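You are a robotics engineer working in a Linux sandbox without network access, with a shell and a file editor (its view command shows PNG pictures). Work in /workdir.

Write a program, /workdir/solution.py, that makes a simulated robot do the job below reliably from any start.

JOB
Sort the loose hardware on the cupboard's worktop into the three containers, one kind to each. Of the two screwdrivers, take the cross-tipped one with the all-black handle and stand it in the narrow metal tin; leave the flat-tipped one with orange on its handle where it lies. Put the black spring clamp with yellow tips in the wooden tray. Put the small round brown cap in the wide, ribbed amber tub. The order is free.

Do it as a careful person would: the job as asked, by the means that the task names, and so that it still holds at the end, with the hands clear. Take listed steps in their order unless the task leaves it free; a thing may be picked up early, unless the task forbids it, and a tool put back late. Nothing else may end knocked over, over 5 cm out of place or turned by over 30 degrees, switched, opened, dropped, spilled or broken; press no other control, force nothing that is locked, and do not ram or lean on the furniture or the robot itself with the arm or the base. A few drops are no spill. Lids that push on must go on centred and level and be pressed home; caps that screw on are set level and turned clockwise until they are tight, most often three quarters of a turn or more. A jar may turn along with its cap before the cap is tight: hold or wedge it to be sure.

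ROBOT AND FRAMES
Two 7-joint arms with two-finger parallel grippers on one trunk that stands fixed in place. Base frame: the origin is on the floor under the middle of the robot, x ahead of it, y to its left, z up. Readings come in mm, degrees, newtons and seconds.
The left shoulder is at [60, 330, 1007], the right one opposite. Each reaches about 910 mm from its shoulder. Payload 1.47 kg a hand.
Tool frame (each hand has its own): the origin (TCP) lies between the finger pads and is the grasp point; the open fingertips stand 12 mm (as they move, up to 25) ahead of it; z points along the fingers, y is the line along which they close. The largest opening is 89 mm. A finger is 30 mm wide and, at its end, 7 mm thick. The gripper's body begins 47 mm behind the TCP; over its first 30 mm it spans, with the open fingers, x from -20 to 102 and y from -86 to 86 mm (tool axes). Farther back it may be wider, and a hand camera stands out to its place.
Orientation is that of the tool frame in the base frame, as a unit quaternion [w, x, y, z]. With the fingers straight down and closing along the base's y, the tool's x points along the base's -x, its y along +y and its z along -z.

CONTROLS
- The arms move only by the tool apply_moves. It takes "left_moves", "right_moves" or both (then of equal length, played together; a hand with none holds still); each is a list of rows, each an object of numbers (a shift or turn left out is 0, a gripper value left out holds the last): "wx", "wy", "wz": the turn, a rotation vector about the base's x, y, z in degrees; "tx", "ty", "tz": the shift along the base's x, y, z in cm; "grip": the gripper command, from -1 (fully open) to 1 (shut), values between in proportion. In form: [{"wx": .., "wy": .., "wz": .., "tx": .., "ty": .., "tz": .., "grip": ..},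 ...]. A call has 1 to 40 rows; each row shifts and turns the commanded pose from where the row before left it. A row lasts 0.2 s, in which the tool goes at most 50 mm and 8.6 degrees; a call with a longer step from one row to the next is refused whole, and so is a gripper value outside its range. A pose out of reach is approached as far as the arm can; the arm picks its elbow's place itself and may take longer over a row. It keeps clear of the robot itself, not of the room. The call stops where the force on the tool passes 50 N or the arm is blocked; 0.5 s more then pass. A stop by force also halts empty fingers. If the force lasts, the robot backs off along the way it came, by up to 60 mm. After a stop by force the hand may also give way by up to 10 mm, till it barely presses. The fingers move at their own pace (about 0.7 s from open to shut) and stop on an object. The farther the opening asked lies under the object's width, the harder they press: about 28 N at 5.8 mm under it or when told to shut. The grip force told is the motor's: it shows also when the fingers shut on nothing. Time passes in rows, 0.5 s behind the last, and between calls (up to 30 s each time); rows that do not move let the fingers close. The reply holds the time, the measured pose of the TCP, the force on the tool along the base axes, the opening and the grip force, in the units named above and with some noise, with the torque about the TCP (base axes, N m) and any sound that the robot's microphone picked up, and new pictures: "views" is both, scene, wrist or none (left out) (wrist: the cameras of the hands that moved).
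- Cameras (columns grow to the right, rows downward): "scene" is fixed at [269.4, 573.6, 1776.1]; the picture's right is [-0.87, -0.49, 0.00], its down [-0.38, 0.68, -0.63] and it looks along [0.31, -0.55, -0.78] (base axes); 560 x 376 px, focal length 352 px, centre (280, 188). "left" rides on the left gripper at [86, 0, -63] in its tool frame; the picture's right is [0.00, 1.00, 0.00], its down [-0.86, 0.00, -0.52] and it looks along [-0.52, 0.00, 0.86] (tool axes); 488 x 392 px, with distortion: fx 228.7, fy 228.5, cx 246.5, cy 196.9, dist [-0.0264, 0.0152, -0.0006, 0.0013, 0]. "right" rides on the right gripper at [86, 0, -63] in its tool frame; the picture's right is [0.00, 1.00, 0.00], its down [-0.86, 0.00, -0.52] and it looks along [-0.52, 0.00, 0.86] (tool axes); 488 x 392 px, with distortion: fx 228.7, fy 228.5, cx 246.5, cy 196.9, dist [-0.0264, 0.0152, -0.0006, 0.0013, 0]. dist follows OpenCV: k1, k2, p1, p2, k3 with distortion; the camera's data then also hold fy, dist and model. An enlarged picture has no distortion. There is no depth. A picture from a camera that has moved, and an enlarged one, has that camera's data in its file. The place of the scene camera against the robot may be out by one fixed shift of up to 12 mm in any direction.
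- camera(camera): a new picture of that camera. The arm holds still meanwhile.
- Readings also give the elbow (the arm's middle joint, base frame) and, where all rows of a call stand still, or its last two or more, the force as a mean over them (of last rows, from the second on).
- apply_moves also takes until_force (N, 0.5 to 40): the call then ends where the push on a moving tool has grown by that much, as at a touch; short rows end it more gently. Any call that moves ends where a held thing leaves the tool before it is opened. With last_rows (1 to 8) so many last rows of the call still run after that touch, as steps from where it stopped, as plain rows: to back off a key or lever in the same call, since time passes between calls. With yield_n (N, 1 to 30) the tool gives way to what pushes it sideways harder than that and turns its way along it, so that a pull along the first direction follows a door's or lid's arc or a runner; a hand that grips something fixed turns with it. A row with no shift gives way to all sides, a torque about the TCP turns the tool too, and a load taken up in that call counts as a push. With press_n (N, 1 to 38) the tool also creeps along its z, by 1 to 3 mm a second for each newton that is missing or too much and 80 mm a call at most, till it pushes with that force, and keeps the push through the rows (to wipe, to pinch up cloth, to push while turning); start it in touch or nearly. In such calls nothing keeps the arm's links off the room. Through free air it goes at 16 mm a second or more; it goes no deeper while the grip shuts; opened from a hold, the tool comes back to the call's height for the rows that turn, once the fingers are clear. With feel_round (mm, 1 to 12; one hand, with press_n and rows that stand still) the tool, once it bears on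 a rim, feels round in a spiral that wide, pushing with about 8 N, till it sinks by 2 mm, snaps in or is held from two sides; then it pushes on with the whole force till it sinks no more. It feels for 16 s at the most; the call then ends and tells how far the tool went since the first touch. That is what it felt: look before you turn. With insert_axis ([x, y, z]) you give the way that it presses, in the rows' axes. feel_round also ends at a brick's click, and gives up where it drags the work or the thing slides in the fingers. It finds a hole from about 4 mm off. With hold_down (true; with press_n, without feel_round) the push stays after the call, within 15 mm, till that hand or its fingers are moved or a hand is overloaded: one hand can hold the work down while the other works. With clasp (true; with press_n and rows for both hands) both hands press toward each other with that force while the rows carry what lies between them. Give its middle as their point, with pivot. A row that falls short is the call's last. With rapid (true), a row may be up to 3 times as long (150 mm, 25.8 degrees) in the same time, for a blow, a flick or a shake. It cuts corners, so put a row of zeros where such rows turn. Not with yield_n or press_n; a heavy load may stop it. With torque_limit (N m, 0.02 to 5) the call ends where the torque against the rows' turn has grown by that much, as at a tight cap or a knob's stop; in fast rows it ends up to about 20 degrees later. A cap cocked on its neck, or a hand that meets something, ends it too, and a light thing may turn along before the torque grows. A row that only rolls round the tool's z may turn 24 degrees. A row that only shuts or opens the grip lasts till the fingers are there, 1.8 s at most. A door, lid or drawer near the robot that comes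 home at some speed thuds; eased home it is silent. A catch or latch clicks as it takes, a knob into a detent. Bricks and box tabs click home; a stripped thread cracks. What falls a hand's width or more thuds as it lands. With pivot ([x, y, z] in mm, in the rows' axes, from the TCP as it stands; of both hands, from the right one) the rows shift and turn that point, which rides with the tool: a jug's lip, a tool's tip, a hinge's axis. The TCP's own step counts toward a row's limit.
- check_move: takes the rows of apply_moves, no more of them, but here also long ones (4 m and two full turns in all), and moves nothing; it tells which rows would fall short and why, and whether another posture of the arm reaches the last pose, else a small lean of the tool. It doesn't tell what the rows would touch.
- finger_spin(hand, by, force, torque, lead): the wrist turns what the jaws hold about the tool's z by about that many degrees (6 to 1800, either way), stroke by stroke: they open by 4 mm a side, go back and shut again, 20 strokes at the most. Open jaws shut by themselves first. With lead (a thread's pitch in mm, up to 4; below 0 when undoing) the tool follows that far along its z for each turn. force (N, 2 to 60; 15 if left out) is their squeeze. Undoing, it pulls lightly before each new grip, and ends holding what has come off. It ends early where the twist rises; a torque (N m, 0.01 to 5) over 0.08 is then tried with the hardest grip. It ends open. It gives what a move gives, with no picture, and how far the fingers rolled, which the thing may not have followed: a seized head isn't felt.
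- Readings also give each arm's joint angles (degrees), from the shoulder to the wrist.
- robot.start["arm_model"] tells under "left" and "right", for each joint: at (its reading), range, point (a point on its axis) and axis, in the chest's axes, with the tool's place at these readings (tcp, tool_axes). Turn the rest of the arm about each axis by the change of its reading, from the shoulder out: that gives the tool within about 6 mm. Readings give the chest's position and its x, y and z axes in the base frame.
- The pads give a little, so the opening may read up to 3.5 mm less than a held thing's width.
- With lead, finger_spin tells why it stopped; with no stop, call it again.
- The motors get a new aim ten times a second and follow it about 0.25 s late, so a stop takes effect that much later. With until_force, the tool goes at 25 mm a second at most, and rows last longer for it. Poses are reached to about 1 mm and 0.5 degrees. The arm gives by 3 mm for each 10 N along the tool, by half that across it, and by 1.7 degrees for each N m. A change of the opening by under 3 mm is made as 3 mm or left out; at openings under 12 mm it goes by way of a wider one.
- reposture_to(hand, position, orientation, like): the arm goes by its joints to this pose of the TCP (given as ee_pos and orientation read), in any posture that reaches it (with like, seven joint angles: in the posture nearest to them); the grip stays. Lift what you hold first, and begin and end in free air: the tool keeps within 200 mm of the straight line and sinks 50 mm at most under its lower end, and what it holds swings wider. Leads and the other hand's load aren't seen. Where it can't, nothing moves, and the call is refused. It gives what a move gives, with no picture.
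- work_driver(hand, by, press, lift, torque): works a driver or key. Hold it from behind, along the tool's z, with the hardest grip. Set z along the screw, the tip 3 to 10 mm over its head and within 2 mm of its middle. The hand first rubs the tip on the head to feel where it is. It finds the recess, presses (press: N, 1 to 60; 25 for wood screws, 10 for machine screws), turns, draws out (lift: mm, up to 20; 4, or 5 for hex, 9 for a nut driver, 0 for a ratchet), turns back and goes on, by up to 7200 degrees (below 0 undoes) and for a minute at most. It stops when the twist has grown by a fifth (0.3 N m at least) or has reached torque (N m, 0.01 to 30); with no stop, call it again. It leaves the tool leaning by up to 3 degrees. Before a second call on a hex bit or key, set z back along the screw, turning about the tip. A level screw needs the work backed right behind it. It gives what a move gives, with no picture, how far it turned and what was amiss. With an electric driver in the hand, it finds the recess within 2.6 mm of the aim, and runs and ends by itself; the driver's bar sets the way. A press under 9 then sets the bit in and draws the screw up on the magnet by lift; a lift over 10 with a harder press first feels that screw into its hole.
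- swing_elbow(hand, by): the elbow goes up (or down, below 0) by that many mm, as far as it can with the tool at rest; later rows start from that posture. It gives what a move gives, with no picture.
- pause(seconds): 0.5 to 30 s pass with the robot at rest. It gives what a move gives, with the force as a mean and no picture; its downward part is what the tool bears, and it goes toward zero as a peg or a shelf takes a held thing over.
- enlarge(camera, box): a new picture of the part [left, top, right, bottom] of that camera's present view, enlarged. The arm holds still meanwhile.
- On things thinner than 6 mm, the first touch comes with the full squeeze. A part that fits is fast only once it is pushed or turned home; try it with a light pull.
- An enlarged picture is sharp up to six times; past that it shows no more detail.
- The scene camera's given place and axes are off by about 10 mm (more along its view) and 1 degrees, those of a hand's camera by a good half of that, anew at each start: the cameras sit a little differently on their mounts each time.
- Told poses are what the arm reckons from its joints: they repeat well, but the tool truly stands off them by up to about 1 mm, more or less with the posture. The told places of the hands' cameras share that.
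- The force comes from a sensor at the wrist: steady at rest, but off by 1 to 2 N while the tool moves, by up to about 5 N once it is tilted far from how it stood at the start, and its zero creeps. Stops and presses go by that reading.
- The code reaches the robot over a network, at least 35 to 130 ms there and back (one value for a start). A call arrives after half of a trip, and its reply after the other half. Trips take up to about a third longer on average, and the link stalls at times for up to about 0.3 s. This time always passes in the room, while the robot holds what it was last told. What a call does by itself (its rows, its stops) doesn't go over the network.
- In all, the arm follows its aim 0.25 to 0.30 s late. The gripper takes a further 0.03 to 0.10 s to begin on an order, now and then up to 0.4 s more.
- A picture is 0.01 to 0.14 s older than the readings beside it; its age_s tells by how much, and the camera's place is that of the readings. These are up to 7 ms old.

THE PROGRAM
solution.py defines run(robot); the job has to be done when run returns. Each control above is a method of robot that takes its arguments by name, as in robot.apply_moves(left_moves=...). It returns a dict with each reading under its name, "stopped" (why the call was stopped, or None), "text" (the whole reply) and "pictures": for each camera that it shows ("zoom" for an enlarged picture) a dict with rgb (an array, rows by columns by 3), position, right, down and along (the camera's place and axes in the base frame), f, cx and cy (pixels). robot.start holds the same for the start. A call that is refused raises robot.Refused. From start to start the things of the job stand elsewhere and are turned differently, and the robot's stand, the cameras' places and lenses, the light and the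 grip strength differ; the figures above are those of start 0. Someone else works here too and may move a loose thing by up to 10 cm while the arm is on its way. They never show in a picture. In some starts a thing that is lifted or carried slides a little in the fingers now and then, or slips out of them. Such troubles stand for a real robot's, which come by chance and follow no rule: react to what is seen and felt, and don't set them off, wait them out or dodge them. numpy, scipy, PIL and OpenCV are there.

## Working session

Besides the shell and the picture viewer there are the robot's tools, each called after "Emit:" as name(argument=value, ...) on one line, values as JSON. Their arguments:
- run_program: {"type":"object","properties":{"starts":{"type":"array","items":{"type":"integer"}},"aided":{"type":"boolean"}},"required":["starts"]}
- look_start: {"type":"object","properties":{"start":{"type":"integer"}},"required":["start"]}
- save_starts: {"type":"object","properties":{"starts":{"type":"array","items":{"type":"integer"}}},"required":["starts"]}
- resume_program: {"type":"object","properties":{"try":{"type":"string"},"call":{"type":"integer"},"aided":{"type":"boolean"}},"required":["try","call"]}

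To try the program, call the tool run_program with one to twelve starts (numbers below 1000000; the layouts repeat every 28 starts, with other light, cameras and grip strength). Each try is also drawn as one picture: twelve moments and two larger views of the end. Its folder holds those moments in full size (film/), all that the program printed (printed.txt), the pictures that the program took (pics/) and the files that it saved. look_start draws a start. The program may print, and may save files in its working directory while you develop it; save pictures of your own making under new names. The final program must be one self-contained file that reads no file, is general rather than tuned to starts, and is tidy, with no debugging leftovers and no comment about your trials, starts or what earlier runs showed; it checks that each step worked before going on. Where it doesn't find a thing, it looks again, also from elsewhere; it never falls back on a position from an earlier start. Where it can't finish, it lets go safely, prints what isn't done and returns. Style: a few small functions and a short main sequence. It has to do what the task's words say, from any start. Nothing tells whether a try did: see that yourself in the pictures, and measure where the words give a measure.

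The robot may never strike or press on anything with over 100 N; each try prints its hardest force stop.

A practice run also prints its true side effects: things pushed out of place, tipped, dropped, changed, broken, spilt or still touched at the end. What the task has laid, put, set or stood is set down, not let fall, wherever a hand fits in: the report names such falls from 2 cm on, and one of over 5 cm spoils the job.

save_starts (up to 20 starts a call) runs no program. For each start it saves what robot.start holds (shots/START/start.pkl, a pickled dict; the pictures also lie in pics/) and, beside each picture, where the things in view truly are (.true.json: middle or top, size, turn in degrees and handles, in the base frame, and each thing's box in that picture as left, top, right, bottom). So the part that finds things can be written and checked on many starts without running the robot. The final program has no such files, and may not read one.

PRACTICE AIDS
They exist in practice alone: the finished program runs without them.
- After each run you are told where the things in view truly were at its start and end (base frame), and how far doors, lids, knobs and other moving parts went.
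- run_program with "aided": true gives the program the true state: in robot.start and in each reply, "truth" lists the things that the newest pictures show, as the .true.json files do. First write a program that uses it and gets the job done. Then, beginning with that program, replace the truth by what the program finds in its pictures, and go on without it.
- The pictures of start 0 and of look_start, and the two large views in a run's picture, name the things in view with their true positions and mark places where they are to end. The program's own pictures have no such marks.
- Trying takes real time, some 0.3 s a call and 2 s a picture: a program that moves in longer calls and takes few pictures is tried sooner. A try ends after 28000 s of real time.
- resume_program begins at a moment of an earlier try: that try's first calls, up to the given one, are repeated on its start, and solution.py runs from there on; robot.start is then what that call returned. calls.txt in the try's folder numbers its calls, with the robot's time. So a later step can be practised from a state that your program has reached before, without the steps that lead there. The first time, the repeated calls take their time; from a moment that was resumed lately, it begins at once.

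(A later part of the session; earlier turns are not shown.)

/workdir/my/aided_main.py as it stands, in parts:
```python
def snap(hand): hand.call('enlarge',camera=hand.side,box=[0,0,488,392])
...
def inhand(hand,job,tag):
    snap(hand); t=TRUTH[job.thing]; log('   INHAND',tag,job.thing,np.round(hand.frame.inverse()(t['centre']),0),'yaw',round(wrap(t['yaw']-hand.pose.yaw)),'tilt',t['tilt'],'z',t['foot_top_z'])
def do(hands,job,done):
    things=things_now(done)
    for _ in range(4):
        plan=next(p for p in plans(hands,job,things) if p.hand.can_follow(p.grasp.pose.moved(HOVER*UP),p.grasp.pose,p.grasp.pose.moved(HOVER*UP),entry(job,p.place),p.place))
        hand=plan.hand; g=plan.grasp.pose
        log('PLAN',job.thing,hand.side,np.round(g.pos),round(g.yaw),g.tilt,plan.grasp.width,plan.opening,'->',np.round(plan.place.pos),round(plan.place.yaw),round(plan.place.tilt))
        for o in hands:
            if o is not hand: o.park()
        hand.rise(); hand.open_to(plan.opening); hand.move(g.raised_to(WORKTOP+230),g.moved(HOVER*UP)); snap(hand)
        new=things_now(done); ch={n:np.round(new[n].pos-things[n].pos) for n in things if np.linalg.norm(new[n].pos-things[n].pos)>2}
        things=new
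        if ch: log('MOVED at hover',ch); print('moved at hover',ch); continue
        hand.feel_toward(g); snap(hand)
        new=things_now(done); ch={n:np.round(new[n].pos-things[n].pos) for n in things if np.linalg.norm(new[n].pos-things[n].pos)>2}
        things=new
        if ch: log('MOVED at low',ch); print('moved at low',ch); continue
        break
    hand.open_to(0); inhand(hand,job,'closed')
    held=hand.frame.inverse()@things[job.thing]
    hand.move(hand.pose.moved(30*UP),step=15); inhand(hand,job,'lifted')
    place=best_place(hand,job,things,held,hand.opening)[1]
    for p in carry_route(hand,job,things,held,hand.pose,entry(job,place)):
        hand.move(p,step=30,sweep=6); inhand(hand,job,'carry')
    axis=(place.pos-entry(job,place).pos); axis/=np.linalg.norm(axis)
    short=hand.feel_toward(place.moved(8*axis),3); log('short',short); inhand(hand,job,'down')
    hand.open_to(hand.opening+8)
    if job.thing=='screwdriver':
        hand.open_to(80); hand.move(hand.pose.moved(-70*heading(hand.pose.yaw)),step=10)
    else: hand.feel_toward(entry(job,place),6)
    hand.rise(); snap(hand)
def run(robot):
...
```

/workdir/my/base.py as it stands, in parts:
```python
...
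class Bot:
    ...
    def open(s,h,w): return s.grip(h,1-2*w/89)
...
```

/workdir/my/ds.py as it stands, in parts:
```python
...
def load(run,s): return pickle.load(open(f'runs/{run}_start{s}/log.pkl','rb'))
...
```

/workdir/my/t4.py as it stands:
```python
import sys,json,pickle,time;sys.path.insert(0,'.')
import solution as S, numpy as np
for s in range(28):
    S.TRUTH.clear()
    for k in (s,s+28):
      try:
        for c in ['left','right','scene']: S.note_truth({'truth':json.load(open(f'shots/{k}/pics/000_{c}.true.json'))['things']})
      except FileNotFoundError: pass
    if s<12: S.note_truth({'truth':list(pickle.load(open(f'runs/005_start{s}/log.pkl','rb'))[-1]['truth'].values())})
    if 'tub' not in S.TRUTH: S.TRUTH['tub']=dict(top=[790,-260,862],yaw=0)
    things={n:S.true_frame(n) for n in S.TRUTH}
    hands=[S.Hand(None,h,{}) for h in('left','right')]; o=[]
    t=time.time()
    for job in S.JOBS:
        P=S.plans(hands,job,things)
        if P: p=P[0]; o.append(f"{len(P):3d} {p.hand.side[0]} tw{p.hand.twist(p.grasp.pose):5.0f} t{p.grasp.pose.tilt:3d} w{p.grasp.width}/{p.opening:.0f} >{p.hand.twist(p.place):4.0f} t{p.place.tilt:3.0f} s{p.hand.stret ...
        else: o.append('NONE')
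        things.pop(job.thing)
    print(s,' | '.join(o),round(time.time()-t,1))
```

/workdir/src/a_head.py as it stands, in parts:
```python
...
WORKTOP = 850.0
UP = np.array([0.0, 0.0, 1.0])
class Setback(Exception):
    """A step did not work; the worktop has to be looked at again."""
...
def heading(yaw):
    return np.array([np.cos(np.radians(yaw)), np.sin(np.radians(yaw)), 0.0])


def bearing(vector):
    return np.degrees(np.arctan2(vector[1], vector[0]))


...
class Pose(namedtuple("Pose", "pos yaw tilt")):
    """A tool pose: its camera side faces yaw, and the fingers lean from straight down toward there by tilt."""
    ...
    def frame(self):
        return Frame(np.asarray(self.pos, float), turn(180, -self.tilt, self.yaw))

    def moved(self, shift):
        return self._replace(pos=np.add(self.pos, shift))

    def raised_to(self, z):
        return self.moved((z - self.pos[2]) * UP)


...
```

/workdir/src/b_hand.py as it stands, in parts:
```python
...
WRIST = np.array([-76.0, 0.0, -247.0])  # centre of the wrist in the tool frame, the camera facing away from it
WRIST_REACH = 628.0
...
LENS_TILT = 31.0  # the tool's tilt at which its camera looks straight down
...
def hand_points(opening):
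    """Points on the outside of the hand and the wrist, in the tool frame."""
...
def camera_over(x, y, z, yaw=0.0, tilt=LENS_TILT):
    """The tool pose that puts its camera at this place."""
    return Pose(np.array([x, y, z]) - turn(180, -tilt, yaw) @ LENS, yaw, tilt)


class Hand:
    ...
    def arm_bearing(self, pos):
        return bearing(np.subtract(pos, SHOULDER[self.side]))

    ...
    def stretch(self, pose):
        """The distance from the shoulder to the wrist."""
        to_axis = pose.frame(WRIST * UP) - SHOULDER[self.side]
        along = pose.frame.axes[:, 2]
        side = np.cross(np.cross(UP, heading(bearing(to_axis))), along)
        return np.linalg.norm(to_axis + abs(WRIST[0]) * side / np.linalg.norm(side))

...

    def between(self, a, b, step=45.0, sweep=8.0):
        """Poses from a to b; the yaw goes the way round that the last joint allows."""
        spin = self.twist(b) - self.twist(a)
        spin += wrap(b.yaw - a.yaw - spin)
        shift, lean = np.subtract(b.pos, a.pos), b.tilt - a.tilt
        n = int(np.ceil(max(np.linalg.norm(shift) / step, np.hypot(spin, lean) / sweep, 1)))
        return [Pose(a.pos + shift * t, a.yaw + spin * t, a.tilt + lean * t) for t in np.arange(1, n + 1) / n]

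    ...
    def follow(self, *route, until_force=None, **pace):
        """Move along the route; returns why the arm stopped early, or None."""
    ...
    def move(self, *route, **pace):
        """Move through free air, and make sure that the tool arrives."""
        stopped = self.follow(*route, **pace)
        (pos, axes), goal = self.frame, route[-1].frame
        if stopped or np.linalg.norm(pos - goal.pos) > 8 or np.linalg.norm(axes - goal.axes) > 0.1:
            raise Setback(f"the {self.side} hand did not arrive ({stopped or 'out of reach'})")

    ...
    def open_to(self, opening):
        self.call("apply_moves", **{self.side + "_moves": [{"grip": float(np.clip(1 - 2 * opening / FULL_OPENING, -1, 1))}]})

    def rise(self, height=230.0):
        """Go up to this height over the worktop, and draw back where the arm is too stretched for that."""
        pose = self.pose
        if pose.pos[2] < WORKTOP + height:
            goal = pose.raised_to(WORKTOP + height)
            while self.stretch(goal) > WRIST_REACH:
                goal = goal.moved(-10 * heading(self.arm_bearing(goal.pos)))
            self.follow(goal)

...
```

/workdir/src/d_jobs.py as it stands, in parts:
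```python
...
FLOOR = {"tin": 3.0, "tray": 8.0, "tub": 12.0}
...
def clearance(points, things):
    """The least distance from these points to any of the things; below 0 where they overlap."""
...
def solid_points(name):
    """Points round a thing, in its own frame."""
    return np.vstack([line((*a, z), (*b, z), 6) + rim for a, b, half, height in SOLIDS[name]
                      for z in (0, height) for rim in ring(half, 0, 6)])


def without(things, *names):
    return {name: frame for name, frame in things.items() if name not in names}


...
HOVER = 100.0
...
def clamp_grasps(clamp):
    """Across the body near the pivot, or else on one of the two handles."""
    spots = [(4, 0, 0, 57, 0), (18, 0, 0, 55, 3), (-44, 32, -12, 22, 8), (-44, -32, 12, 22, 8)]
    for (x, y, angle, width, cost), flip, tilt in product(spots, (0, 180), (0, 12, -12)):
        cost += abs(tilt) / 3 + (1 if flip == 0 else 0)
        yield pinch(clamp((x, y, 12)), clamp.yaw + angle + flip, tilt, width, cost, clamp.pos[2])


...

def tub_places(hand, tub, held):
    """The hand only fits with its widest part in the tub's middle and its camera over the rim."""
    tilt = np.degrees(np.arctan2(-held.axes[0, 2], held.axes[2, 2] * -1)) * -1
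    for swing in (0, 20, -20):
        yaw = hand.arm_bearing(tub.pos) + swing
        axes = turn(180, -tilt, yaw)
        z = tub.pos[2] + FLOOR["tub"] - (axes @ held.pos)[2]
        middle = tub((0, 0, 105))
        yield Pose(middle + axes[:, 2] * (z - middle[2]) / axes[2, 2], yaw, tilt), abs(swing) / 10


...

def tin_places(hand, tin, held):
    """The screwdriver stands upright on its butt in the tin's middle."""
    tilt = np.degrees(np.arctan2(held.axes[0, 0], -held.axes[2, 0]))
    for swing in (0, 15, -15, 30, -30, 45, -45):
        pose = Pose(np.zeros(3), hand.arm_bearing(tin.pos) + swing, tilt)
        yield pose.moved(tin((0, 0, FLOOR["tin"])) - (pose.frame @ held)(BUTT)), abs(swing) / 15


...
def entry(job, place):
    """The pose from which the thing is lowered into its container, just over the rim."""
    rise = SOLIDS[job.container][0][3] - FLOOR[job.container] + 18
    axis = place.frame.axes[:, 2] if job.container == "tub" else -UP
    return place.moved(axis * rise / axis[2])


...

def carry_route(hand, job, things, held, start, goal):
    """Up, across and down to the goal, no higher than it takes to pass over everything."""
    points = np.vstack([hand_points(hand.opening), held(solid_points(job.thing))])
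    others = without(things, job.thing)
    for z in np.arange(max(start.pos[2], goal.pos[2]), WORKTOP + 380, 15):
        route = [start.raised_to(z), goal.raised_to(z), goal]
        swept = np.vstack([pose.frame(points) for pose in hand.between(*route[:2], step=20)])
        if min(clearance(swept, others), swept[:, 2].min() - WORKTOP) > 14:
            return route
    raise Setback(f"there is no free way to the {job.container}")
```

```bash
cd /workdir && cut -c1-220 runs/007_start1/trace.txt
```

```text
#1 t=5.2 l n=23   [ 429.  220. 1192.] j [ 13 -38   6 124  -7  64  21] w 88.8 F [0.1, 0.2, -0.1] 
#3 t=10.6 r n=23   [ 429. -219. 1192.] j [  4 -39  12 124  -1  64  16] w 88.8 F [0.0, 0.0, -0.5] 
#5 t=13.2 l n=5   [ 628.  200. 1192.] j [10 -1  5 93 -9 58 18] w 88.8 F [0.1, 0.1, -0.2] 
#7 t=15.8 l n=9   [ 309.  370. 1191.] j [  8 -66  -8 136  -9  78   1] w 88.8 F [0.4, 0.0, -0.1] 
#8 t=18.2 r n=5   [ 628. -200. 1193.] j [ 0 -1 15 93 -9 58 18] w 88.8 F [0.0, 0.2, 0.3] 
#10 t=21.6 r n=9   [ 310. -370. 1190.] j [ -1 -64  -5 136  -2  77  -5] w 88.8 F [0.2, 0.1, 0.1] 
PLAN clamp left [520. 395. 877.] 63 0 22 48 -> [704. 144. 885.] 258 0
#12 t=22.8 r n=1   [ 309. -370. 1192.] j [ -1 -64  -5 135  -2  78  -5] w 88.8 F [-0.1, -0.2, 0.1] 
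#13 t=24.9 l n=1 g=-0.08  [ 310.  371. 1191.] j [  8 -65  -8 136  -9  78   1] w 47.7 F [0.0, 0.1, -0.1] 
#14 t=28.7 l n=12   [520. 394. 979.] j [ -8  -1   0 116   0  65  55] w 47.7 F [-0.1, -0.1, 0.1] 
#16 t=34.9 l n=23  uf [519. 395. 877.] j [ -8   5   0 126   0  48  55] w 47.7 F [0.0, 0.0, 0.0] 
MOVED at low {'clamp': array([ -4., -73.,   0.])}
PLAN clamp left [524. 267. 877.] 2 0 22 48 -> [704. 144. 885.] 258 0
#19 t=36.1 r n=1   [ 308. -370. 1192.] j [ -1 -64  -5 135  -3  78  -5] w 88.8 F [-0.4, -0.1, -0.3] 
#20 t=37.8 l n=5   [ 519.  394. 1080.] j [ -7  -3  -1 102   0  81  55] w 47.7 F [0.1, 0.3, -0.8] 
#21 t=38.6 l n=1 g=-0.08  [ 519.  394. 1080.] j [ -7  -3  -1 102   0  81  55] w 47.7 F [0.2, -0.2, 0.0] 
#22 t=41.5 l n=11   [524. 267. 978.] j [  1  -1   6 116   0  65  10] w 47.7 F [0.1, 0.1, 0.2] 
#24 t=46.9 l n=23  uf [524. 268. 876.] j [  2   6   6 125   0  48  10] w 47.7 F [0.6, -0.5, 0.0] 
#26 t=48.2 l n=1 g=1.00  [524. 268. 876.] j [  2   6   6 125   0  48  10] w 15.9 F [0.2, -0.2, 0.0] 
   INHAND closed clamp [-37.   3.  13.] yaw -167 tilt 1 z [850.0, 875.0]
#28 t=49.7 l n=2   [524. 267. 906.] j [  2   4   6 123  -1  53  10] w 16.8 F [0.0, -0.1, -1.1] 
   INHAND lifted clamp [-36.   3.  23.] yaw -167 tilt 19 z [848.0, 918.0]
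#30 t=50.9 l n=2   [524. 267. 944.] j [  2   1   6 120   0  59  10] w 15.9 F [0.1, -0.2, -1.1] 
   INHAND carry clamp [-36.   3.  23.] yaw -166 tilt 18 z [886.0, 956.0]
#32 t=55.2 l n=18   [704. 145. 944.] j [  6  46  19  56 -14  80 -80] w 16.5 F [0.4, -0.5, -0.8] 
   INHAND carry clamp [-35.   2.  20.] yaw -165 tilt 9 z [900.0, 948.0]
#34 t=56.2 l n=1   [704. 144. 943.] j [  7  46  18  56 -14  80 -80] w 16.5 F [0.0, -0.1, -1.0] 
   INHAND carry clamp [-36.   3.  19.] yaw -165 tilt 9 z [900.0, 947.0]
#36 t=59.9 l n=15  uf [705. 144. 886.] j [  6  47  18  63 -14  72 -79] w 15.9 F [0.1, -0.1, -1.2] stopped in row 15 (left hand): the force on the tool changed by as much as was asked; the  stopped in row 15 (left hand)=t
#37 t=61.1 l n=3  uf [705. 143. 885.] j [  6  46  18  65 -14  70 -79] w 15.9 F [0.3, -0.2, 0.0] stopped in row 3 (left hand): the force on the tool changed by as much as was asked; the c stopped in row 3 (left hand)=the 
short 9.623207640142645
   INHAND down clamp [-36.   3.  15.] yaw -166 tilt 2 z [857.0, 883.0]
#39 t=62.3 l n=1 g=0.46  [705. 143. 885.] j [  5  47  18  64 -14  71 -80] w 24.0 F [0.1, 0.0, 0.1] 
#40 t=65.5 l n=13  uf [703. 144. 944.] j [  6  46  18  56 -13  80 -80] w 24.0 F [0.1, -0.1, -0.1] 
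#41 t=67.0 l n=4   [ 646.  161. 1079.] j [  4  32  20  56 -11  93 -81] w 23.7 F [0.5, -0.7, -0.5] 
PLAN cap right [ 594. -151.  880.] 30 17 38 64 -> [ 775. -224.  892.] 8 17
#44 t=68.8 l n=1   [ 646.  161. 1081.] j [  5  32  20  56 -11  94 -81] w 23.7 F [0.0, 0.0, -0.3] 
#45 t=72.3 l n=14   [ 308.  371. 1192.] j [-28 -64   3 135  16  81 -24] w 23.7 F [0.1, -0.2, 0.2] 
#46 t=73.6 r n=1 g=-0.44  [ 308. -370. 1192.] j [ -1 -64  -5 135  -3  78  -5] w 63.9 F [0.0, -0.1, -0.2] 
#47 t=76.7 r n=12   [ 594. -151.  979.] j [ 13   6   4 113   5  44 -15] w 63.9 F [-0.3, 0.1, -0.5] 
#49 t=82.9 r n=23  uf [ 594. -151.  881.] j [ 13  14   5 120   5  29 -16] w 63.9 F [0.0, 0.3, -0.1] 
#51 t=84.8 r n=1 g=1.00  [ 594. -152.  881.] j [ 13  14   5 121   5  29 -17] w 37.2 F [-0.4, -0.1, 2.5] 
   INHAND closed cap [-4. -0. 22.] yaw 60 tilt 0 z [850.0, 866.0]
#53 t=86.0 r n=2   [ 593. -152.  911.] j [ 13  11   5 119   5  34 -16] w 37.2 F [0.2, 0.2, -0.2] 
   INHAND lifted cap [-4. -0. 23.] yaw 60 tilt 0 z [880.0, 896.0]
#55 t=87.6 r n=4   [ 594. -152. 1013.] j [ 12   4   5 110   4  50 -15] w 37.2 F [0.4, -0.2, 0.1] 
   INHAND carry cap [-4.  0. 22.] yaw 60 tilt 0 z [982.0, 999.0]
#57 t=89.6 r n=6   [ 738. -229. 1015.] j [ 9 29 -1 75  1 59  0] w 37.2 F [-0.1, 0.4, 0.0] 
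   INHAND carry cap [-4.  0. 23.] yaw 60 tilt 0 z [984.0, 1000.0]
#59 t=90.6 r n=1   [ 738. -230. 1013.] j [ 9 29 -1 75  1 58  0] w 37.2 F [0.0, -0.3, 0.1] 
   INHAND carry cap [-4.  1. 23.] yaw 59 tilt 0 z [982.0, 998.0]
#61 t=97.4 r n=30  uf [ 776. -224.  893.] j [ 9 43 -1 73  1 48 -1] w 37.2 F [-0.3, -0.2, 0.7] stopped in row 30 (right hand): the force on the tool changed by as much as was asked; the stopped in row 30 (right hand)=the 
#62 t=98.5 r n=2  uf [ 775. -223.  893.] j [ 9 43 -1 73  1 47  0] w 37.2 F [-0.2, -0.1, 0.4] stopped in row 2 (right hand): the force on the tool changed by as much as was asked; the  stopped in row 2 (right hand)=the fo
short 8.092280910759499
   INHAND down cap [-4.  0. 23.] yaw 60 tilt 0 z [862.0, 878.0]
#64 t=99.7 r n=1 g=-0.02  [ 774. -224.  892.] j [ 9 42 -1 74  1 47 -1] w 45.6 F [0.0, 0.0, -0.1] 
#65 t=106.2 r n=29  uf [ 740. -230. 1015.] j [ 9 30 -1 74  1 59  0] w 45.6 F [-0.2, -0.1, -0.3] 
#66 t=107.4 r n=2   [ 740. -230. 1080.] j [ 9 31 -1 61  1 71  0] w 45.6 F [0.1, -0.1, -0.2] 
PLAN screwdriver left [567.  31. 880.] -68 -16 6 32 -> [703.   7. 983.] -27 74
#69 t=111.5 r n=11   [ 309. -370. 1192.] j [  2 -64  -6 135  -4  78  -2] w 45.6 F [0.1, 0.1, -0.2] 
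#70 t=112.6 l n=1 g=0.28  [ 309.  371. 1192.] j [-28 -64   3 135  16  81 -24] w 32.1 F [0.0, 0.4, 0.2] 
#71 t=116.0 l n=14   [ 561.   38. 1082.] j [ 26  50  36  25 -36 122 -29] w 31.5 F [0.3, -0.4, -0.3] 
SETBACK the left hand did not arrive (out of reach)
#72 t=117.0 l n=1 g=-0.35  [ 561.   38. 1083.] j [ 26  50  36  25 -36 122 -29] w 59.7 F [-0.1, -0.1, -0.1] 
#73 t=118.3 l n=1 g=-1.00  [ 561.   38. 1083.] j [ 26  50  36  25 -36 122 -29] w 88.8 F [0.0, -0.1, -0.1] 
#74 t=121.3 l n=11   [ 519.  200. 1192.] j [-26 -27  35 112  12  60   6] w 88.8 F [0.1, 0.1, 0.2] 
#76 t=122.5 r n=1 g=-0.35  [ 309. -369. 1192.] j [  2 -64  -6 135  -4  78  -2] w 59.7 F [-0.1, -0.1, -0.1] 
#77 t=123.5 r n=1 g=-1.00  [ 309. -369. 1192.] j [  2 -64  -6 135  -4  78  -2] w 88.8 F [0.1, 0.0, -0.1] 
#78 t=125.5 r n=6   [ 519. -200. 1191.] j [  1 -22  15 113  -4  59  17] w 88.8 F [0.4, 0.2, -0.4] 
  now {'name': 'cross screwdriver', 'centre': [558.0, 53.0, 865.0], 'size': [204.0, 34.0, 31.0], 'yaw': -68.0, 'tilt': 0, 'foot_top_z': [850.0, 881.0], 'handles': [[537.0, 105.0, 865.0]]}
PLAN screwdriver left [567.  31. 880.] -68 -16 6 32 -> [703.   7. 983.] -27 74
#81 t=128.2 r n=7   [ 308. -370. 1192.] j [  2 -65  -7 136  -5  78  -3] w 88.5 F [0.0, 0.0, 0.0] 
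#82 t=129.4 l n=1 g=0.28  [ 519.  200. 1191.] j [-26 -27  34 112  12  60   6] w 31.5 F [0.2, 0.0, 0.0] 
#83 t=132.6 l n=14   [ 564.   38. 1085.] j [ 27  52  37  20 -38 123 -28] w 31.5 F [0.3, 0.0, 0.3] 
SETBACK the left hand did not arrive (out of reach)
#84 t=133.6 l n=1 g=-0.35  [ 564.   38. 1085.] j [ 27  52  37  21 -38 123 -28] w 59.7 F [0.2, 0.0, 0.1] 
#85 t=134.9 l n=1 g=-1.00  [ 564.   38. 1085.] j [ 27  52  37  21 -38 123 -28] w 88.8 F [0.3, -0.1, 0.1] 
#86 t=137.7 l n=10   [ 519.  201. 1192.] j [-31 -29  38 113  16  60   3] w 88.8 F [0.3, 0.0, 0.0] 
  now {'name': 'cross screwdriver', 'centre': [558.0, 53.0, 865.0], 'size': [204.0, 34.0, 31.0], 'yaw': -68.0, 'tilt': 0, 'foot_top_z': [850.0, 881.0], 'handles': [[537.0, 105.0, 865.0]]}
PLAN screwdriver left [567.  31. 880.] -68 -16 6 32 -> [703.   7. 983.] -27 74
#89 t=139.1 r n=1   [ 309. -370. 1192.] j [  2 -64  -6 135  -5  78  -2] w 88.8 F [-0.1, 0.2, 0.6] 
#90 t=140.6 l n=1 g=0.28  [ 519.  201. 1192.] j [-31 -29  38 112  16  60   3] w 32.4 F [0.4, -0.2, 0.0] 
#91 t=143.4 l n=14   [ 564.   39. 1086.] j [ 25  52  41  21 -40 123 -27] w 32.4 F [-0.3, -0.4, -0.2] 
SETBACK the left hand did not arrive (out of reach)
#92 t=144.5 l n=1 g=-0.35  [ 564.   40. 1087.] j [ 25  52  41  22 -40 123 -27] w 59.7 F [0.3, -0.1, -0.1] 
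#93 t=145.8 l n=1 g=-1.00  [ 564.   40. 1087.] j [ 25  52  41  22 -40 123 -27] w 88.5 F [0.2, -0.1, -0.1] 
#94 t=149.3 l n=10   [ 520.  199. 1191.] j [-38 -31  42 112  21  61   0] w 88.5 F [0.3, 0.2, 0.1] 
  now {'name': 'cross screwdriver', 'centre': [558.0, 53.0, 865.0], 'size': [204.0, 34.0, 31.0], 'yaw': -68.0, 'tilt': 0, 'foot_top_z': [850.0, 881.0], 'handles': [[537.0, 105.0, 865.0]]}
```

View /workdir/runs/007_start1/film.png

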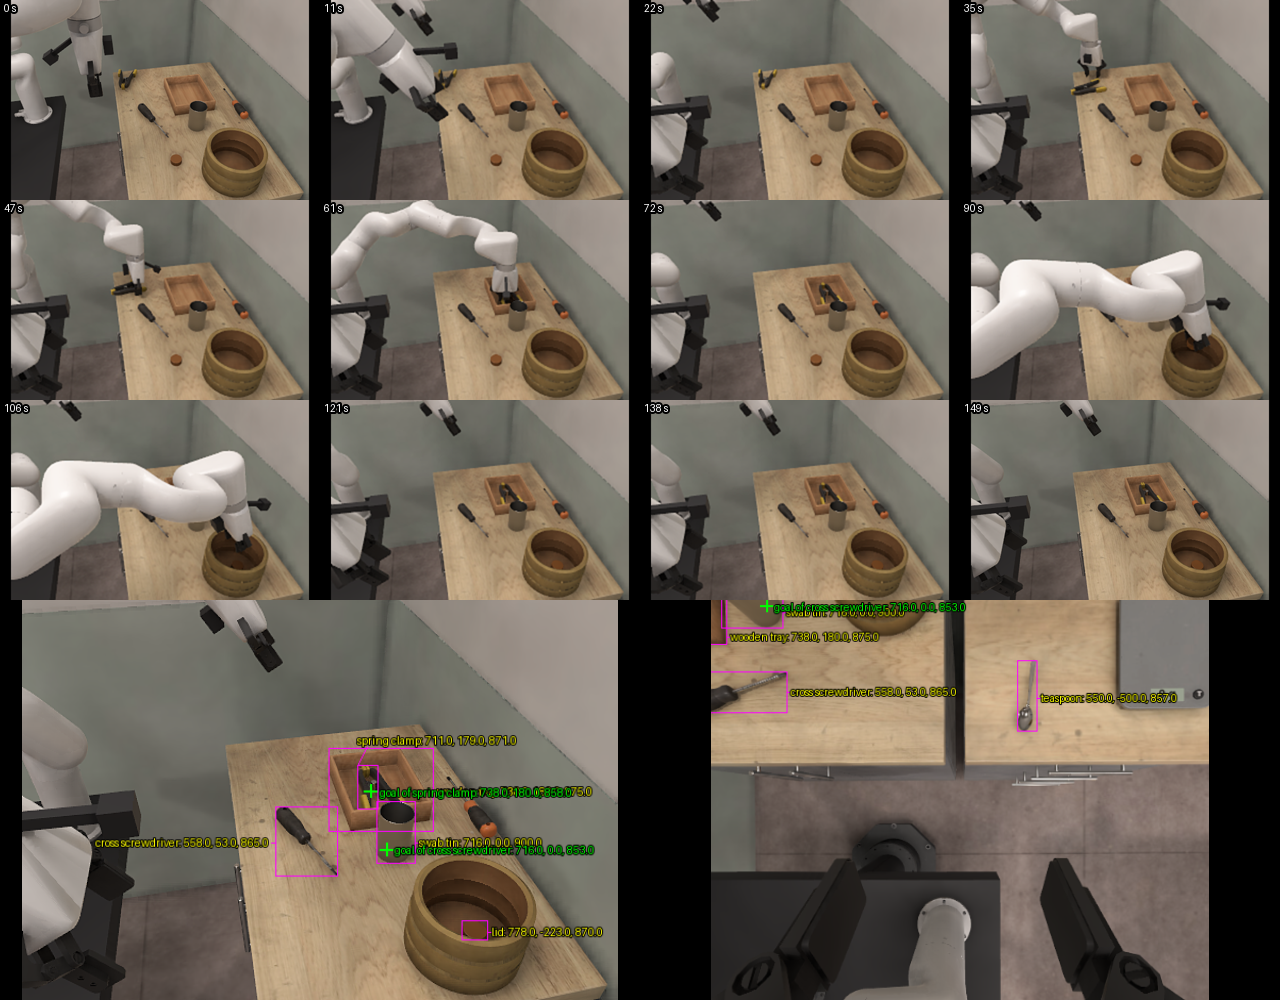

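```bash
cd /workdir && grep -h -E "PLAN|INHAND" runs/007_start[02345]/trace.txt | grep -v " cap " | awk '/PLAN/||/closed/||/lifted/||/down/' | cut -c1-140 | head -60; python -c "
import pickle
s=pickle.load(open('shots/0/start.pkl','rb'));m=s['arm_model']['left']
print(m if not isinstance(m,dict) else {k:(v if k!='joints' else [(j['range']) for j in v]) for k,v in m.items()})"
```

```text
PLAN clamp left [541. 349. 876.] 265 12 57 83 -> [710. 105. 884.] 270 12
   INHAND closed clamp [13. 22. 16.] yaw -180 tilt 1 z [850.0, 875.0]
   INHAND lifted clamp [13. 22. 16.] yaw -180 tilt 1 z [880.0, 905.0]
   INHAND down clamp [13. 21. 16.] yaw -180 tilt 1 z [857.0, 883.0]
PLAN screwdriver right [529. -41. 880.] 90 -16 6 32 -> [676. -95. 983.] 21 74
   INHAND closed screwdriver [-19.  -1.  20.] yaw 0 tilt 1 z [850.0, 881.0]
   INHAND lifted screwdriver [-19.  -1.  20.] yaw 0 tilt 2 z [879.0, 911.0]
   INHAND down screwdriver [-19.   0.  20.] yaw -89 tilt 90 z [854.0, 1058.0]
PLAN clamp left [418. 209. 874.] -69 0 57 83 -> [645. 118. 882.] 270 0
PLAN clamp left [444. 143. 874.] 48 0 57 83 -> [645. 142. 882.] 270 0
   INHAND closed clamp [12. 21. 12.] yaw -179 tilt 1 z [850.0, 875.0]
   INHAND lifted clamp [13. 21. 11.] yaw -179 tilt 1 z [879.0, 905.0]
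   INHAND down clamp [12. 22. 12.] yaw -180 tilt 1 z [857.0, 884.0]
PLAN screwdriver right [438. -54. 880.] 153 -16 6 32 -> [612. -56. 983.] 26 74
   INHAND closed screwdriver [-18.  -0.  22.] yaw 0 tilt 2 z [848.0, 882.0]
   INHAND lifted screwdriver [-18.  -0.  21.] yaw 0 tilt 4 z [877.0, 912.0]
   INHAND down screwdriver [-17.   1.  21.] yaw -23 tilt 90 z [854.0, 1058.0]
PLAN clamp left [557. 358. 874.] -4 0 57 83 -> [660. 203. 882.] 270 0
   INHAND closed clamp [-12. -22.  12.] yaw 0 tilt 1 z [850.0, 875.0]
   INHAND lifted clamp [-11. -22.  12.] yaw 0 tilt 1 z [880.0, 905.0]
   INHAND down clamp [-12. -21.  12.] yaw 0 tilt 1 z [858.0, 884.0]
PLAN screwdriver left [510.  79. 880.] 90 -16 6 32 -> [627.  42. 983.] -27 74
   INHAND closed screwdriver [-20.  -1.  20.] yaw 0 tilt 1 z [849.0, 881.0]
   INHAND lifted screwdriver [-20.  -0.  19.] yaw 0 tilt 1 z [879.0, 911.0]
   INHAND down screwdriver [-20.  -0.  19.] yaw -140 tilt 90 z [854.0, 1058.0]
PLAN clamp left [446. 104. 877.] 246 0 22 48 -> [578.  17. 885.] 258 0
   INHAND closed clamp [-37.   2.  14.] yaw -166 tilt 0 z [851.0, 875.0]
   INHAND lifted clamp [-37.   2.  14.] yaw -166 tilt 1 z [880.0, 904.0]
   INHAND down clamp [-37.   2.  14.] yaw -166 tilt 1 z [857.0, 884.0]
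PLAN screwdriver right [460. -83. 880.] 90 -16 6 32 -> [ 576. -132.  983.] 21 74
   INHAND closed screwdriver [-19.  -1.  22.] yaw 0 tilt 2 z [848.0, 883.0]
   INHAND lifted screwdriver [-19.  -1.  22.] yaw 0 tilt 4 z [878.0, 913.0]
   INHAND down screwdriver [-19.   0.  22.] yaw 3 tilt 89 z [854.0, 1058.0]
PLAN clamp left [589. 359. 876.] -46 12 57 83 -> [710. 107. 884.] 270 12
PLAN clamp left [537. 279. 874.] 87 0 55 81 -> [710. 142. 882.] -90 0
   INHAND closed clamp [26. 21. 12.] yaw -180 tilt 1 z [850.0, 875.0]
   INHAND lifted clamp [25. 22. 11.] yaw -180 tilt 0 z [881.0, 905.0]
   INHAND down clamp [26. 22. 11.] yaw 179 tilt 1 z [858.0, 883.0]
PLAN screwdriver right [533. -41. 880.] -80 -16 6 32 -> [677. -70. 983.] 23 74
   INHAND closed screwdriver [-20.  -1.  20.] yaw 0 tilt 0 z [850.0, 881.0]
   INHAND lifted screwdriver [-20.  -0.  20.] yaw 0 tilt 1 z [880.0, 912.0]
   INHAND down screwdriver [-20.   0.  20.] yaw -178 tilt 91 z [854.0, 1058.0]
{'at': [65.93, -22.62, -24.99, 104.17, -9.39, 96.46, -138.41], 'range': [[-175.0, 175.0], [-116.0, 118.0], [-175.0, 175.0], [-3.0, 181.0], [-175.0, 175.0], [-95.0, 178.0], [-175.0, 175.0]], 'point': [[60.0, 330.0, 0.0], [60.0, 330.0, 0.0], [14.0, 432.9, 270.5], [52.2, 401.8, 288.8], [308.8, 191.1, 403.1], [308.8, 191.1, 403.1], [365.6, 140.7, 306.1]], 'axis': [[0.0, 0.0, -1.0], [0.913, 0.4079, 0.0], [0.1569, -0.3512, -0.9231], [0.6684, 0.7258, -0.1625], [-0.7433, 0.6595, -0.112], [0.6637, 0.748, -0.0004], [0.0006, 0.0, 1.0]], 'slides': [False, False, False, False, False, False, False], 'tcp': [365.5, 140.7, 156.3], 'tool_axes': [[-1.0, -0.0002, 0.0006], [-0.0002, 1.0, 0.0], [-0.0006, 0.0, -1.0]]}
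```

```bash
cd /workdir && python - <<'E'
import re
p='src/d_jobs.py'; s=open(p).read()
s=s.replace('''product(spots, (0, 180), (0, 12, -12)):
        cost += abs(tilt) / 3 + (1 if flip == 0 else 0)''','''product(spots, (0, 180), (0, 12, 24, -12)):
        cost += abs(tilt - 12) / 12''')
s=s.replace("spots = [(4, 0, 0, 57, 0), (18, 0, 0, 55, 3), (-44, 32, -12, 22, 8), (-44, -32, 12, 22, 8)]","spots = [(4, 0, 0, 57, 0), (18, 0, 0, 55, 3), (-44, 32, -12, 22, 14), (-44, -32, 12, 22, 14)]")
a=s.index('def tub_places'); b=s.index('def tin_places')
s=s[:a]+'''def level_tilt(held):
    """The tool's tilt at which the held thing is level, as it lay."""
    return np.degrees(np.arctan2(held.axes[0, 2], -held.axes[2, 2]))


def tub_places(hand, tub, held):
    """The hand only fits with its widest part in the tub's middle and its camera over the rim."""
    for swing in (0, 20, -20):
        pose = Pose(tub((0, 0, 105)), hand.arm_bearing(tub.pos) + swing, level_tilt(held))
        along, depth = pose.frame.axes[:, 2], pose.frame(held.pos)[2] - tub.pos[2] - FLOOR["tub"]
        yield pose.moved(-along * depth / along[2]), abs(swing) / 10


def tray_places(hand, tray, held):
    """The clamp lies level, about along the tray and in its middle."""
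    skew = (Pose(np.zeros(3), 0, level_tilt(held)).frame @ held).yaw
    for flip, swing, nearer in product((0, 180), (0, 12, -12, 24, -24), (0, 10)):
        pose = Pose(np.zeros(3), tray.yaw + flip + swing - skew, level_tilt(held))
        spot = tray((0, 0, FLOOR["tray"])) - nearer * heading(hand.arm_bearing(tray.pos))
        pose = pose.moved(spot - (pose.frame @ held)((-8, 0, 0)))
        room = clearance((pose.frame @ held)(solid_points("clamp")), {"tray": tray})
        if room > 6:
            yield pose, max(16 - room, 0) / 4 + abs(swing) / 24


'''+s[b:]
s=s.replace("tilt = np.degrees(np.arctan2(held.axes[0, 0], -held.axes[2, 0]))\n    for swing in (0, 15, -15, 30, -30, 45, -45):\n        pose = Pose(np.zeros(3), hand.arm_bearing(tin.pos) + swing, tilt)","for swing in (0, 15, -15, 30, -30, 45, -45):\n        pose = Pose(np.zeros(3), hand.arm_bearing(tin.pos) + swing, level_tilt(held) + 90)")
a=s.index('def carry_route')
s=s[:a]+'''def free_route(hand, things, goal, load=np.empty((0, 3))):
    """Up, across and down to the goal, no higher than it takes for hand and load to pass over everything."""
    points = np.vstack([hand_points(hand.opening), load])
    for z in WORKTOP + np.arange(30, 400, 15):
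        ends = [hand.within_reach(pose.raised_to(max(z, pose.pos[2]))) for pose in (hand.pose, goal)]
        swept = np.vstack([pose.frame(points) for pose in [ends[0], *hand.between(*ends, step=20)]])
        if min(clearance(swept, things), swept[:, 2].min() - WORKTOP) > 14:
            return [*ends, goal]
    raise Setback(f"there is no free way for the {hand.side} hand")
'''
open(p,'w').write(s)
p='src/b_hand.py'; s=open(p).read()
a=s.index('    def rise(')
s=s[:a]+'''    def rise(self, height=230.0):
        if self.pose.pos[2] < WORKTOP + height:
            self.follow(self.within_reach(self.pose.raised_to(WORKTOP + height)))

    def park(self):
        self.rise()
        self.follow(camera_over(350, 370 * self.outward, WORKTOP + 440))
'''
s=s.replace('''    def between(''','''    def within_reach(self, pose):
        """The pose, drawn back toward the shoulder as far as the arm needs."""
        back = -5 * heading(self.arm_bearing(pose.frame(WRIST * UP)))
        return next((p for p in (pose.moved(i * back) for i in range(60)) if self.stretch(p) < WRIST_REACH), pose)

    def between(''')
open(p,'w').write(s)
p='my/aided_main.py'; s=open(p).read()
s=s.replace("hand.rise(); hand.open_to(plan.opening); hand.move(g.raised_to(WORKTOP+230),g.moved(HOVER*UP)); snap(hand)","hand.open_to(plan.opening); hand.move(*free_route(hand,things,g.moved(HOVER*UP))); snap(hand)")
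s=s.replace("carry_route(hand,job,things,held,hand.pose,entry(job,place))","free_route(hand,without(things,job.thing),entry(job,place),held(solid_points(job.thing)))")
s=s.replace("    axis=(place.pos","""    helper=[o for o in hands if o is not hand][0]; c=things[job.container].pos
    fw=place.yaw if job.thing=='screwdriver' else hand.arm_bearing(c)
    eye=c+280*heading(fw+90*helper.outward)-60*heading(fw)+330*UP; d=c+90*UP-eye
    helper.move(helper.within_reach(camera_over(*eye,bearing(d),LENS_TILT-12+np.degrees(np.arctan2(np.hypot(*d[:2]),-d[2]))))); snap(helper)
    axis=(place.pos""")
s=s.replace("inhand(hand,job,'down')","inhand(hand,job,'down'); snap(helper)")
s=s.replace("    hand.rise(); snap(hand)","    hand.rise(); snap(helper); helper.park(); hand.open_to(89); hand.move(hand.within_reach(camera_over(c[0]-40,c[1],WORKTOP+400,hand.arm_bearing(c)))); snap(hand)")
open(p,'w').write(s)
E
cat src/a_head.py src/b_hand.py src/d_jobs.py my/aided_main.py my/dbg.py > solution.py && python my/t4.py
```

```text
0  33 l tw   90 t 12 w57/83 > -73 t 12 s604 |  38 r tw   25 t 25 w38/64 >   0 t 25 s623 |  18 r tw   53 t-16 w6/32 >   0 t 74 s402 2.8
1  32 l tw   79 t 12 w57/83 > -83 t 12 s607 |  65 r tw   13 t 17 w38/64 >   0 t 17 s586 |  17 l tw  -34 t-16 w6/32 >   0 t 74 s462 2.8
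2  40 l tw  -57 t 12 w57/83 > -75 t 12 s533 |  76 r tw  -54 t 17 w38/64 >   0 t 17 s614 |   9 r tw  109 t-16 w6/32 >   0 t 74 s359 4.0
3  11 l tw   -9 t 24 w57/83 > -88 t 24 s525 |  77 r tw  -46 t 17 w38/64 >   0 t 17 s611 |  16 l tw  112 t-16 w6/32 >   0 t 74 s379 1.9
4  12 r tw   19 t 12 w22/48 >  61 t 12 s536 |  76 r tw  -45 t 17 w38/64 >   0 t 17 s610 |  18 r tw   52 t-16 w6/32 >   0 t 74 s296 2.0
5  32 l tw  -54 t 12 w57/83 > -75 t 12 s598 |  57 r tw  -51 t 21 w38/64 >   0 t 21 s622 |  16 r tw -105 t-16 w6/32 >   0 t 74 s412 2.9
6  20 l tw  -30 t 12 w57/83 > -78 t 12 s555 |  75 r tw  -52 t 17 w38/64 >   0 t 17 s551 |  18 r tw   63 t-16 w6/32 >   0 t 74 s385 2.5
7  17 l tw    8 t 12 w22/48 > -82 t 12 s558 |  41 r tw  -58 t 17 w38/64 >   0 t 17 s456 |  12 r tw   63 t-16 w6/32 >   0 t 74 s288 2.0
8  32 l tw  -88 t 12 w57/83 > -84 t 12 s531 |  57 r tw  -49 t 21 w38/64 >   0 t 21 s619 |  13 l tw   98 t-16 w6/32 >   0 t 74 s376 3.6
9  27 l tw  -62 t 12 w57/83 > -88 t 12 s528 |  19 r tw    3 t 29 w38/64 >   0 t 29 s621 |  14 l tw  109 t-16 w6/32 >   0 t 74 s368 2.8
10   3 l tw   36 t 24 w22/48 > -69 t 24 s597 |  26 r tw  -46 t 25 w38/64 >   0 t 25 s570 |   9 r tw   63 t-16 w6/32 >   0 t 74 s455 1.5
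11  17 l tw   19 t 12 w57/83 > -78 t 12 s500 |  76 r tw  -58 t 17 w38/64 >   0 t 17 s622 |  18 r tw   34 t-16 w6/32 >   0 t 74 s334 2.4
12  36 l tw  -56 t 12 w57/83 > -75 t 12 s550 |  76 r tw  -53 t 17 w38/64 >   0 t 17 s591 |  18 l tw  -51 t-16 w6/32 >   0 t 74 s424 3.6
13  36 l tw   47 t 12 w57/83 > -70 t 12 s574 |  78 r tw  -45 t 17 w38/64 >   0 t 17 s605 |  18 l tw  -67 t-16 w6/32 >   0 t 74 s457 3.3
14  16 l tw   16 t 12 w57/83 > -82 t 12 s494 |  77 r tw  -11 t 17 w38/64 >   0 t 17 s616 |  18 r tw   42 t-16 w6/32 >   0 t 74 s355 2.2
15  16 l tw    0 t 12 w57/83 > -81 t 12 s535 |  79 r tw  -60 t 17 w38/64 >   0 t 17 s584 |  18 l tw  -31 t-16 w6/32 >   0 t 74 s392 2.2
16  34 l tw   69 t 12 w57/83 > -65 t 12 s595 |  76 r tw  -20 t 17 w38/64 >   0 t 17 s619 |  18 r tw   64 t-16 w6/32 >   0 t 74 s331 3.0
17  34 l tw  -64 t 12 w57/83 > -76 t 12 s545 |  76 r tw  -54 t 17 w38/64 >   0 t 17 s569 |  18 r tw   34 t-16 w6/32 >   0 t 74 s376 4.0
18  18 l tw   24 t 12 w57/83 > -68 t 12 s531 |  25 r tw   64 t 17 w38/56 >   0 t 17 s456 |  18 r tw   61 t-16 w6/32 >   0 t 74 s291 1.9
19  32 l tw   78 t 12 w57/83 > -76 t 12 s504 |  77 r tw  -42 t 17 w38/64 >   0 t 17 s556 |  18 r tw   25 t-16 w6/32 >   0 t 74 s337 3.2
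20  25 l tw  -35 t 12 w57/83 > -74 t 12 s560 |  76 r tw  -51 t 17 w38/64 >   0 t 17 s621 |  18 r tw   42 t-16 w6/32 >   0 t 74 s366 2.8
21  12 l tw   -8 t 12 w57/83 > -83 t 12 s584 |  76 r tw  -39 t 17 w38/64 >   0 t 17 s588 |  16 r tw  -97 t-16 w6/32 >   0 t 74 s442 1.8
22  19 l tw  -19 t 12 w57/83 > -73 t 12 s605 |  78 r tw   41 t 17 w38/64 >   0 t 17 s616 |  14 r tw -121 t-16 w6/32 >   0 t 74 s401 2.9
23  46 r tw    3 t 12 w57/83 >  61 t 12 s564 |  76 r tw  -60 t 17 w38/64 >   0 t 17 s481 |   9 r tw   68 t-16 w6/32 >   0 t 74 s291 3.9
24  47 l tw  -34 t 12 w57/83 > -69 t 12 s526 |  41 r tw   41 t 17 w38/64 >   0 t 17 s459 |  18 r tw   50 t-16 w6/32 >   0 t 74 s305 3.7
25  39 l tw   31 t 12 w57/83 > -72 t 12 s515 |  41 r tw   40 t 17 w38/64 >   0 t 17 s460 |  18 r tw   19 t-16 w6/32 >   0 t 74 s309 3.2
26  40 l tw  -70 t 12 w57/83 > -67 t 12 s588 |  57 r tw  -58 t 21 w38/64 >   0 t 21 s620 |  18 r tw   49 t-16 w6/32 >   0 t 74 s335 3.2
27  37 l tw   93 t 12 w57/83 > -72 t 12 s567 |  57 r tw   23 t 21 w38/64 >   0 t 21 s627 |  13 r tw -107 t-16 w6/32 >   0 t 74 s357 3.2
```

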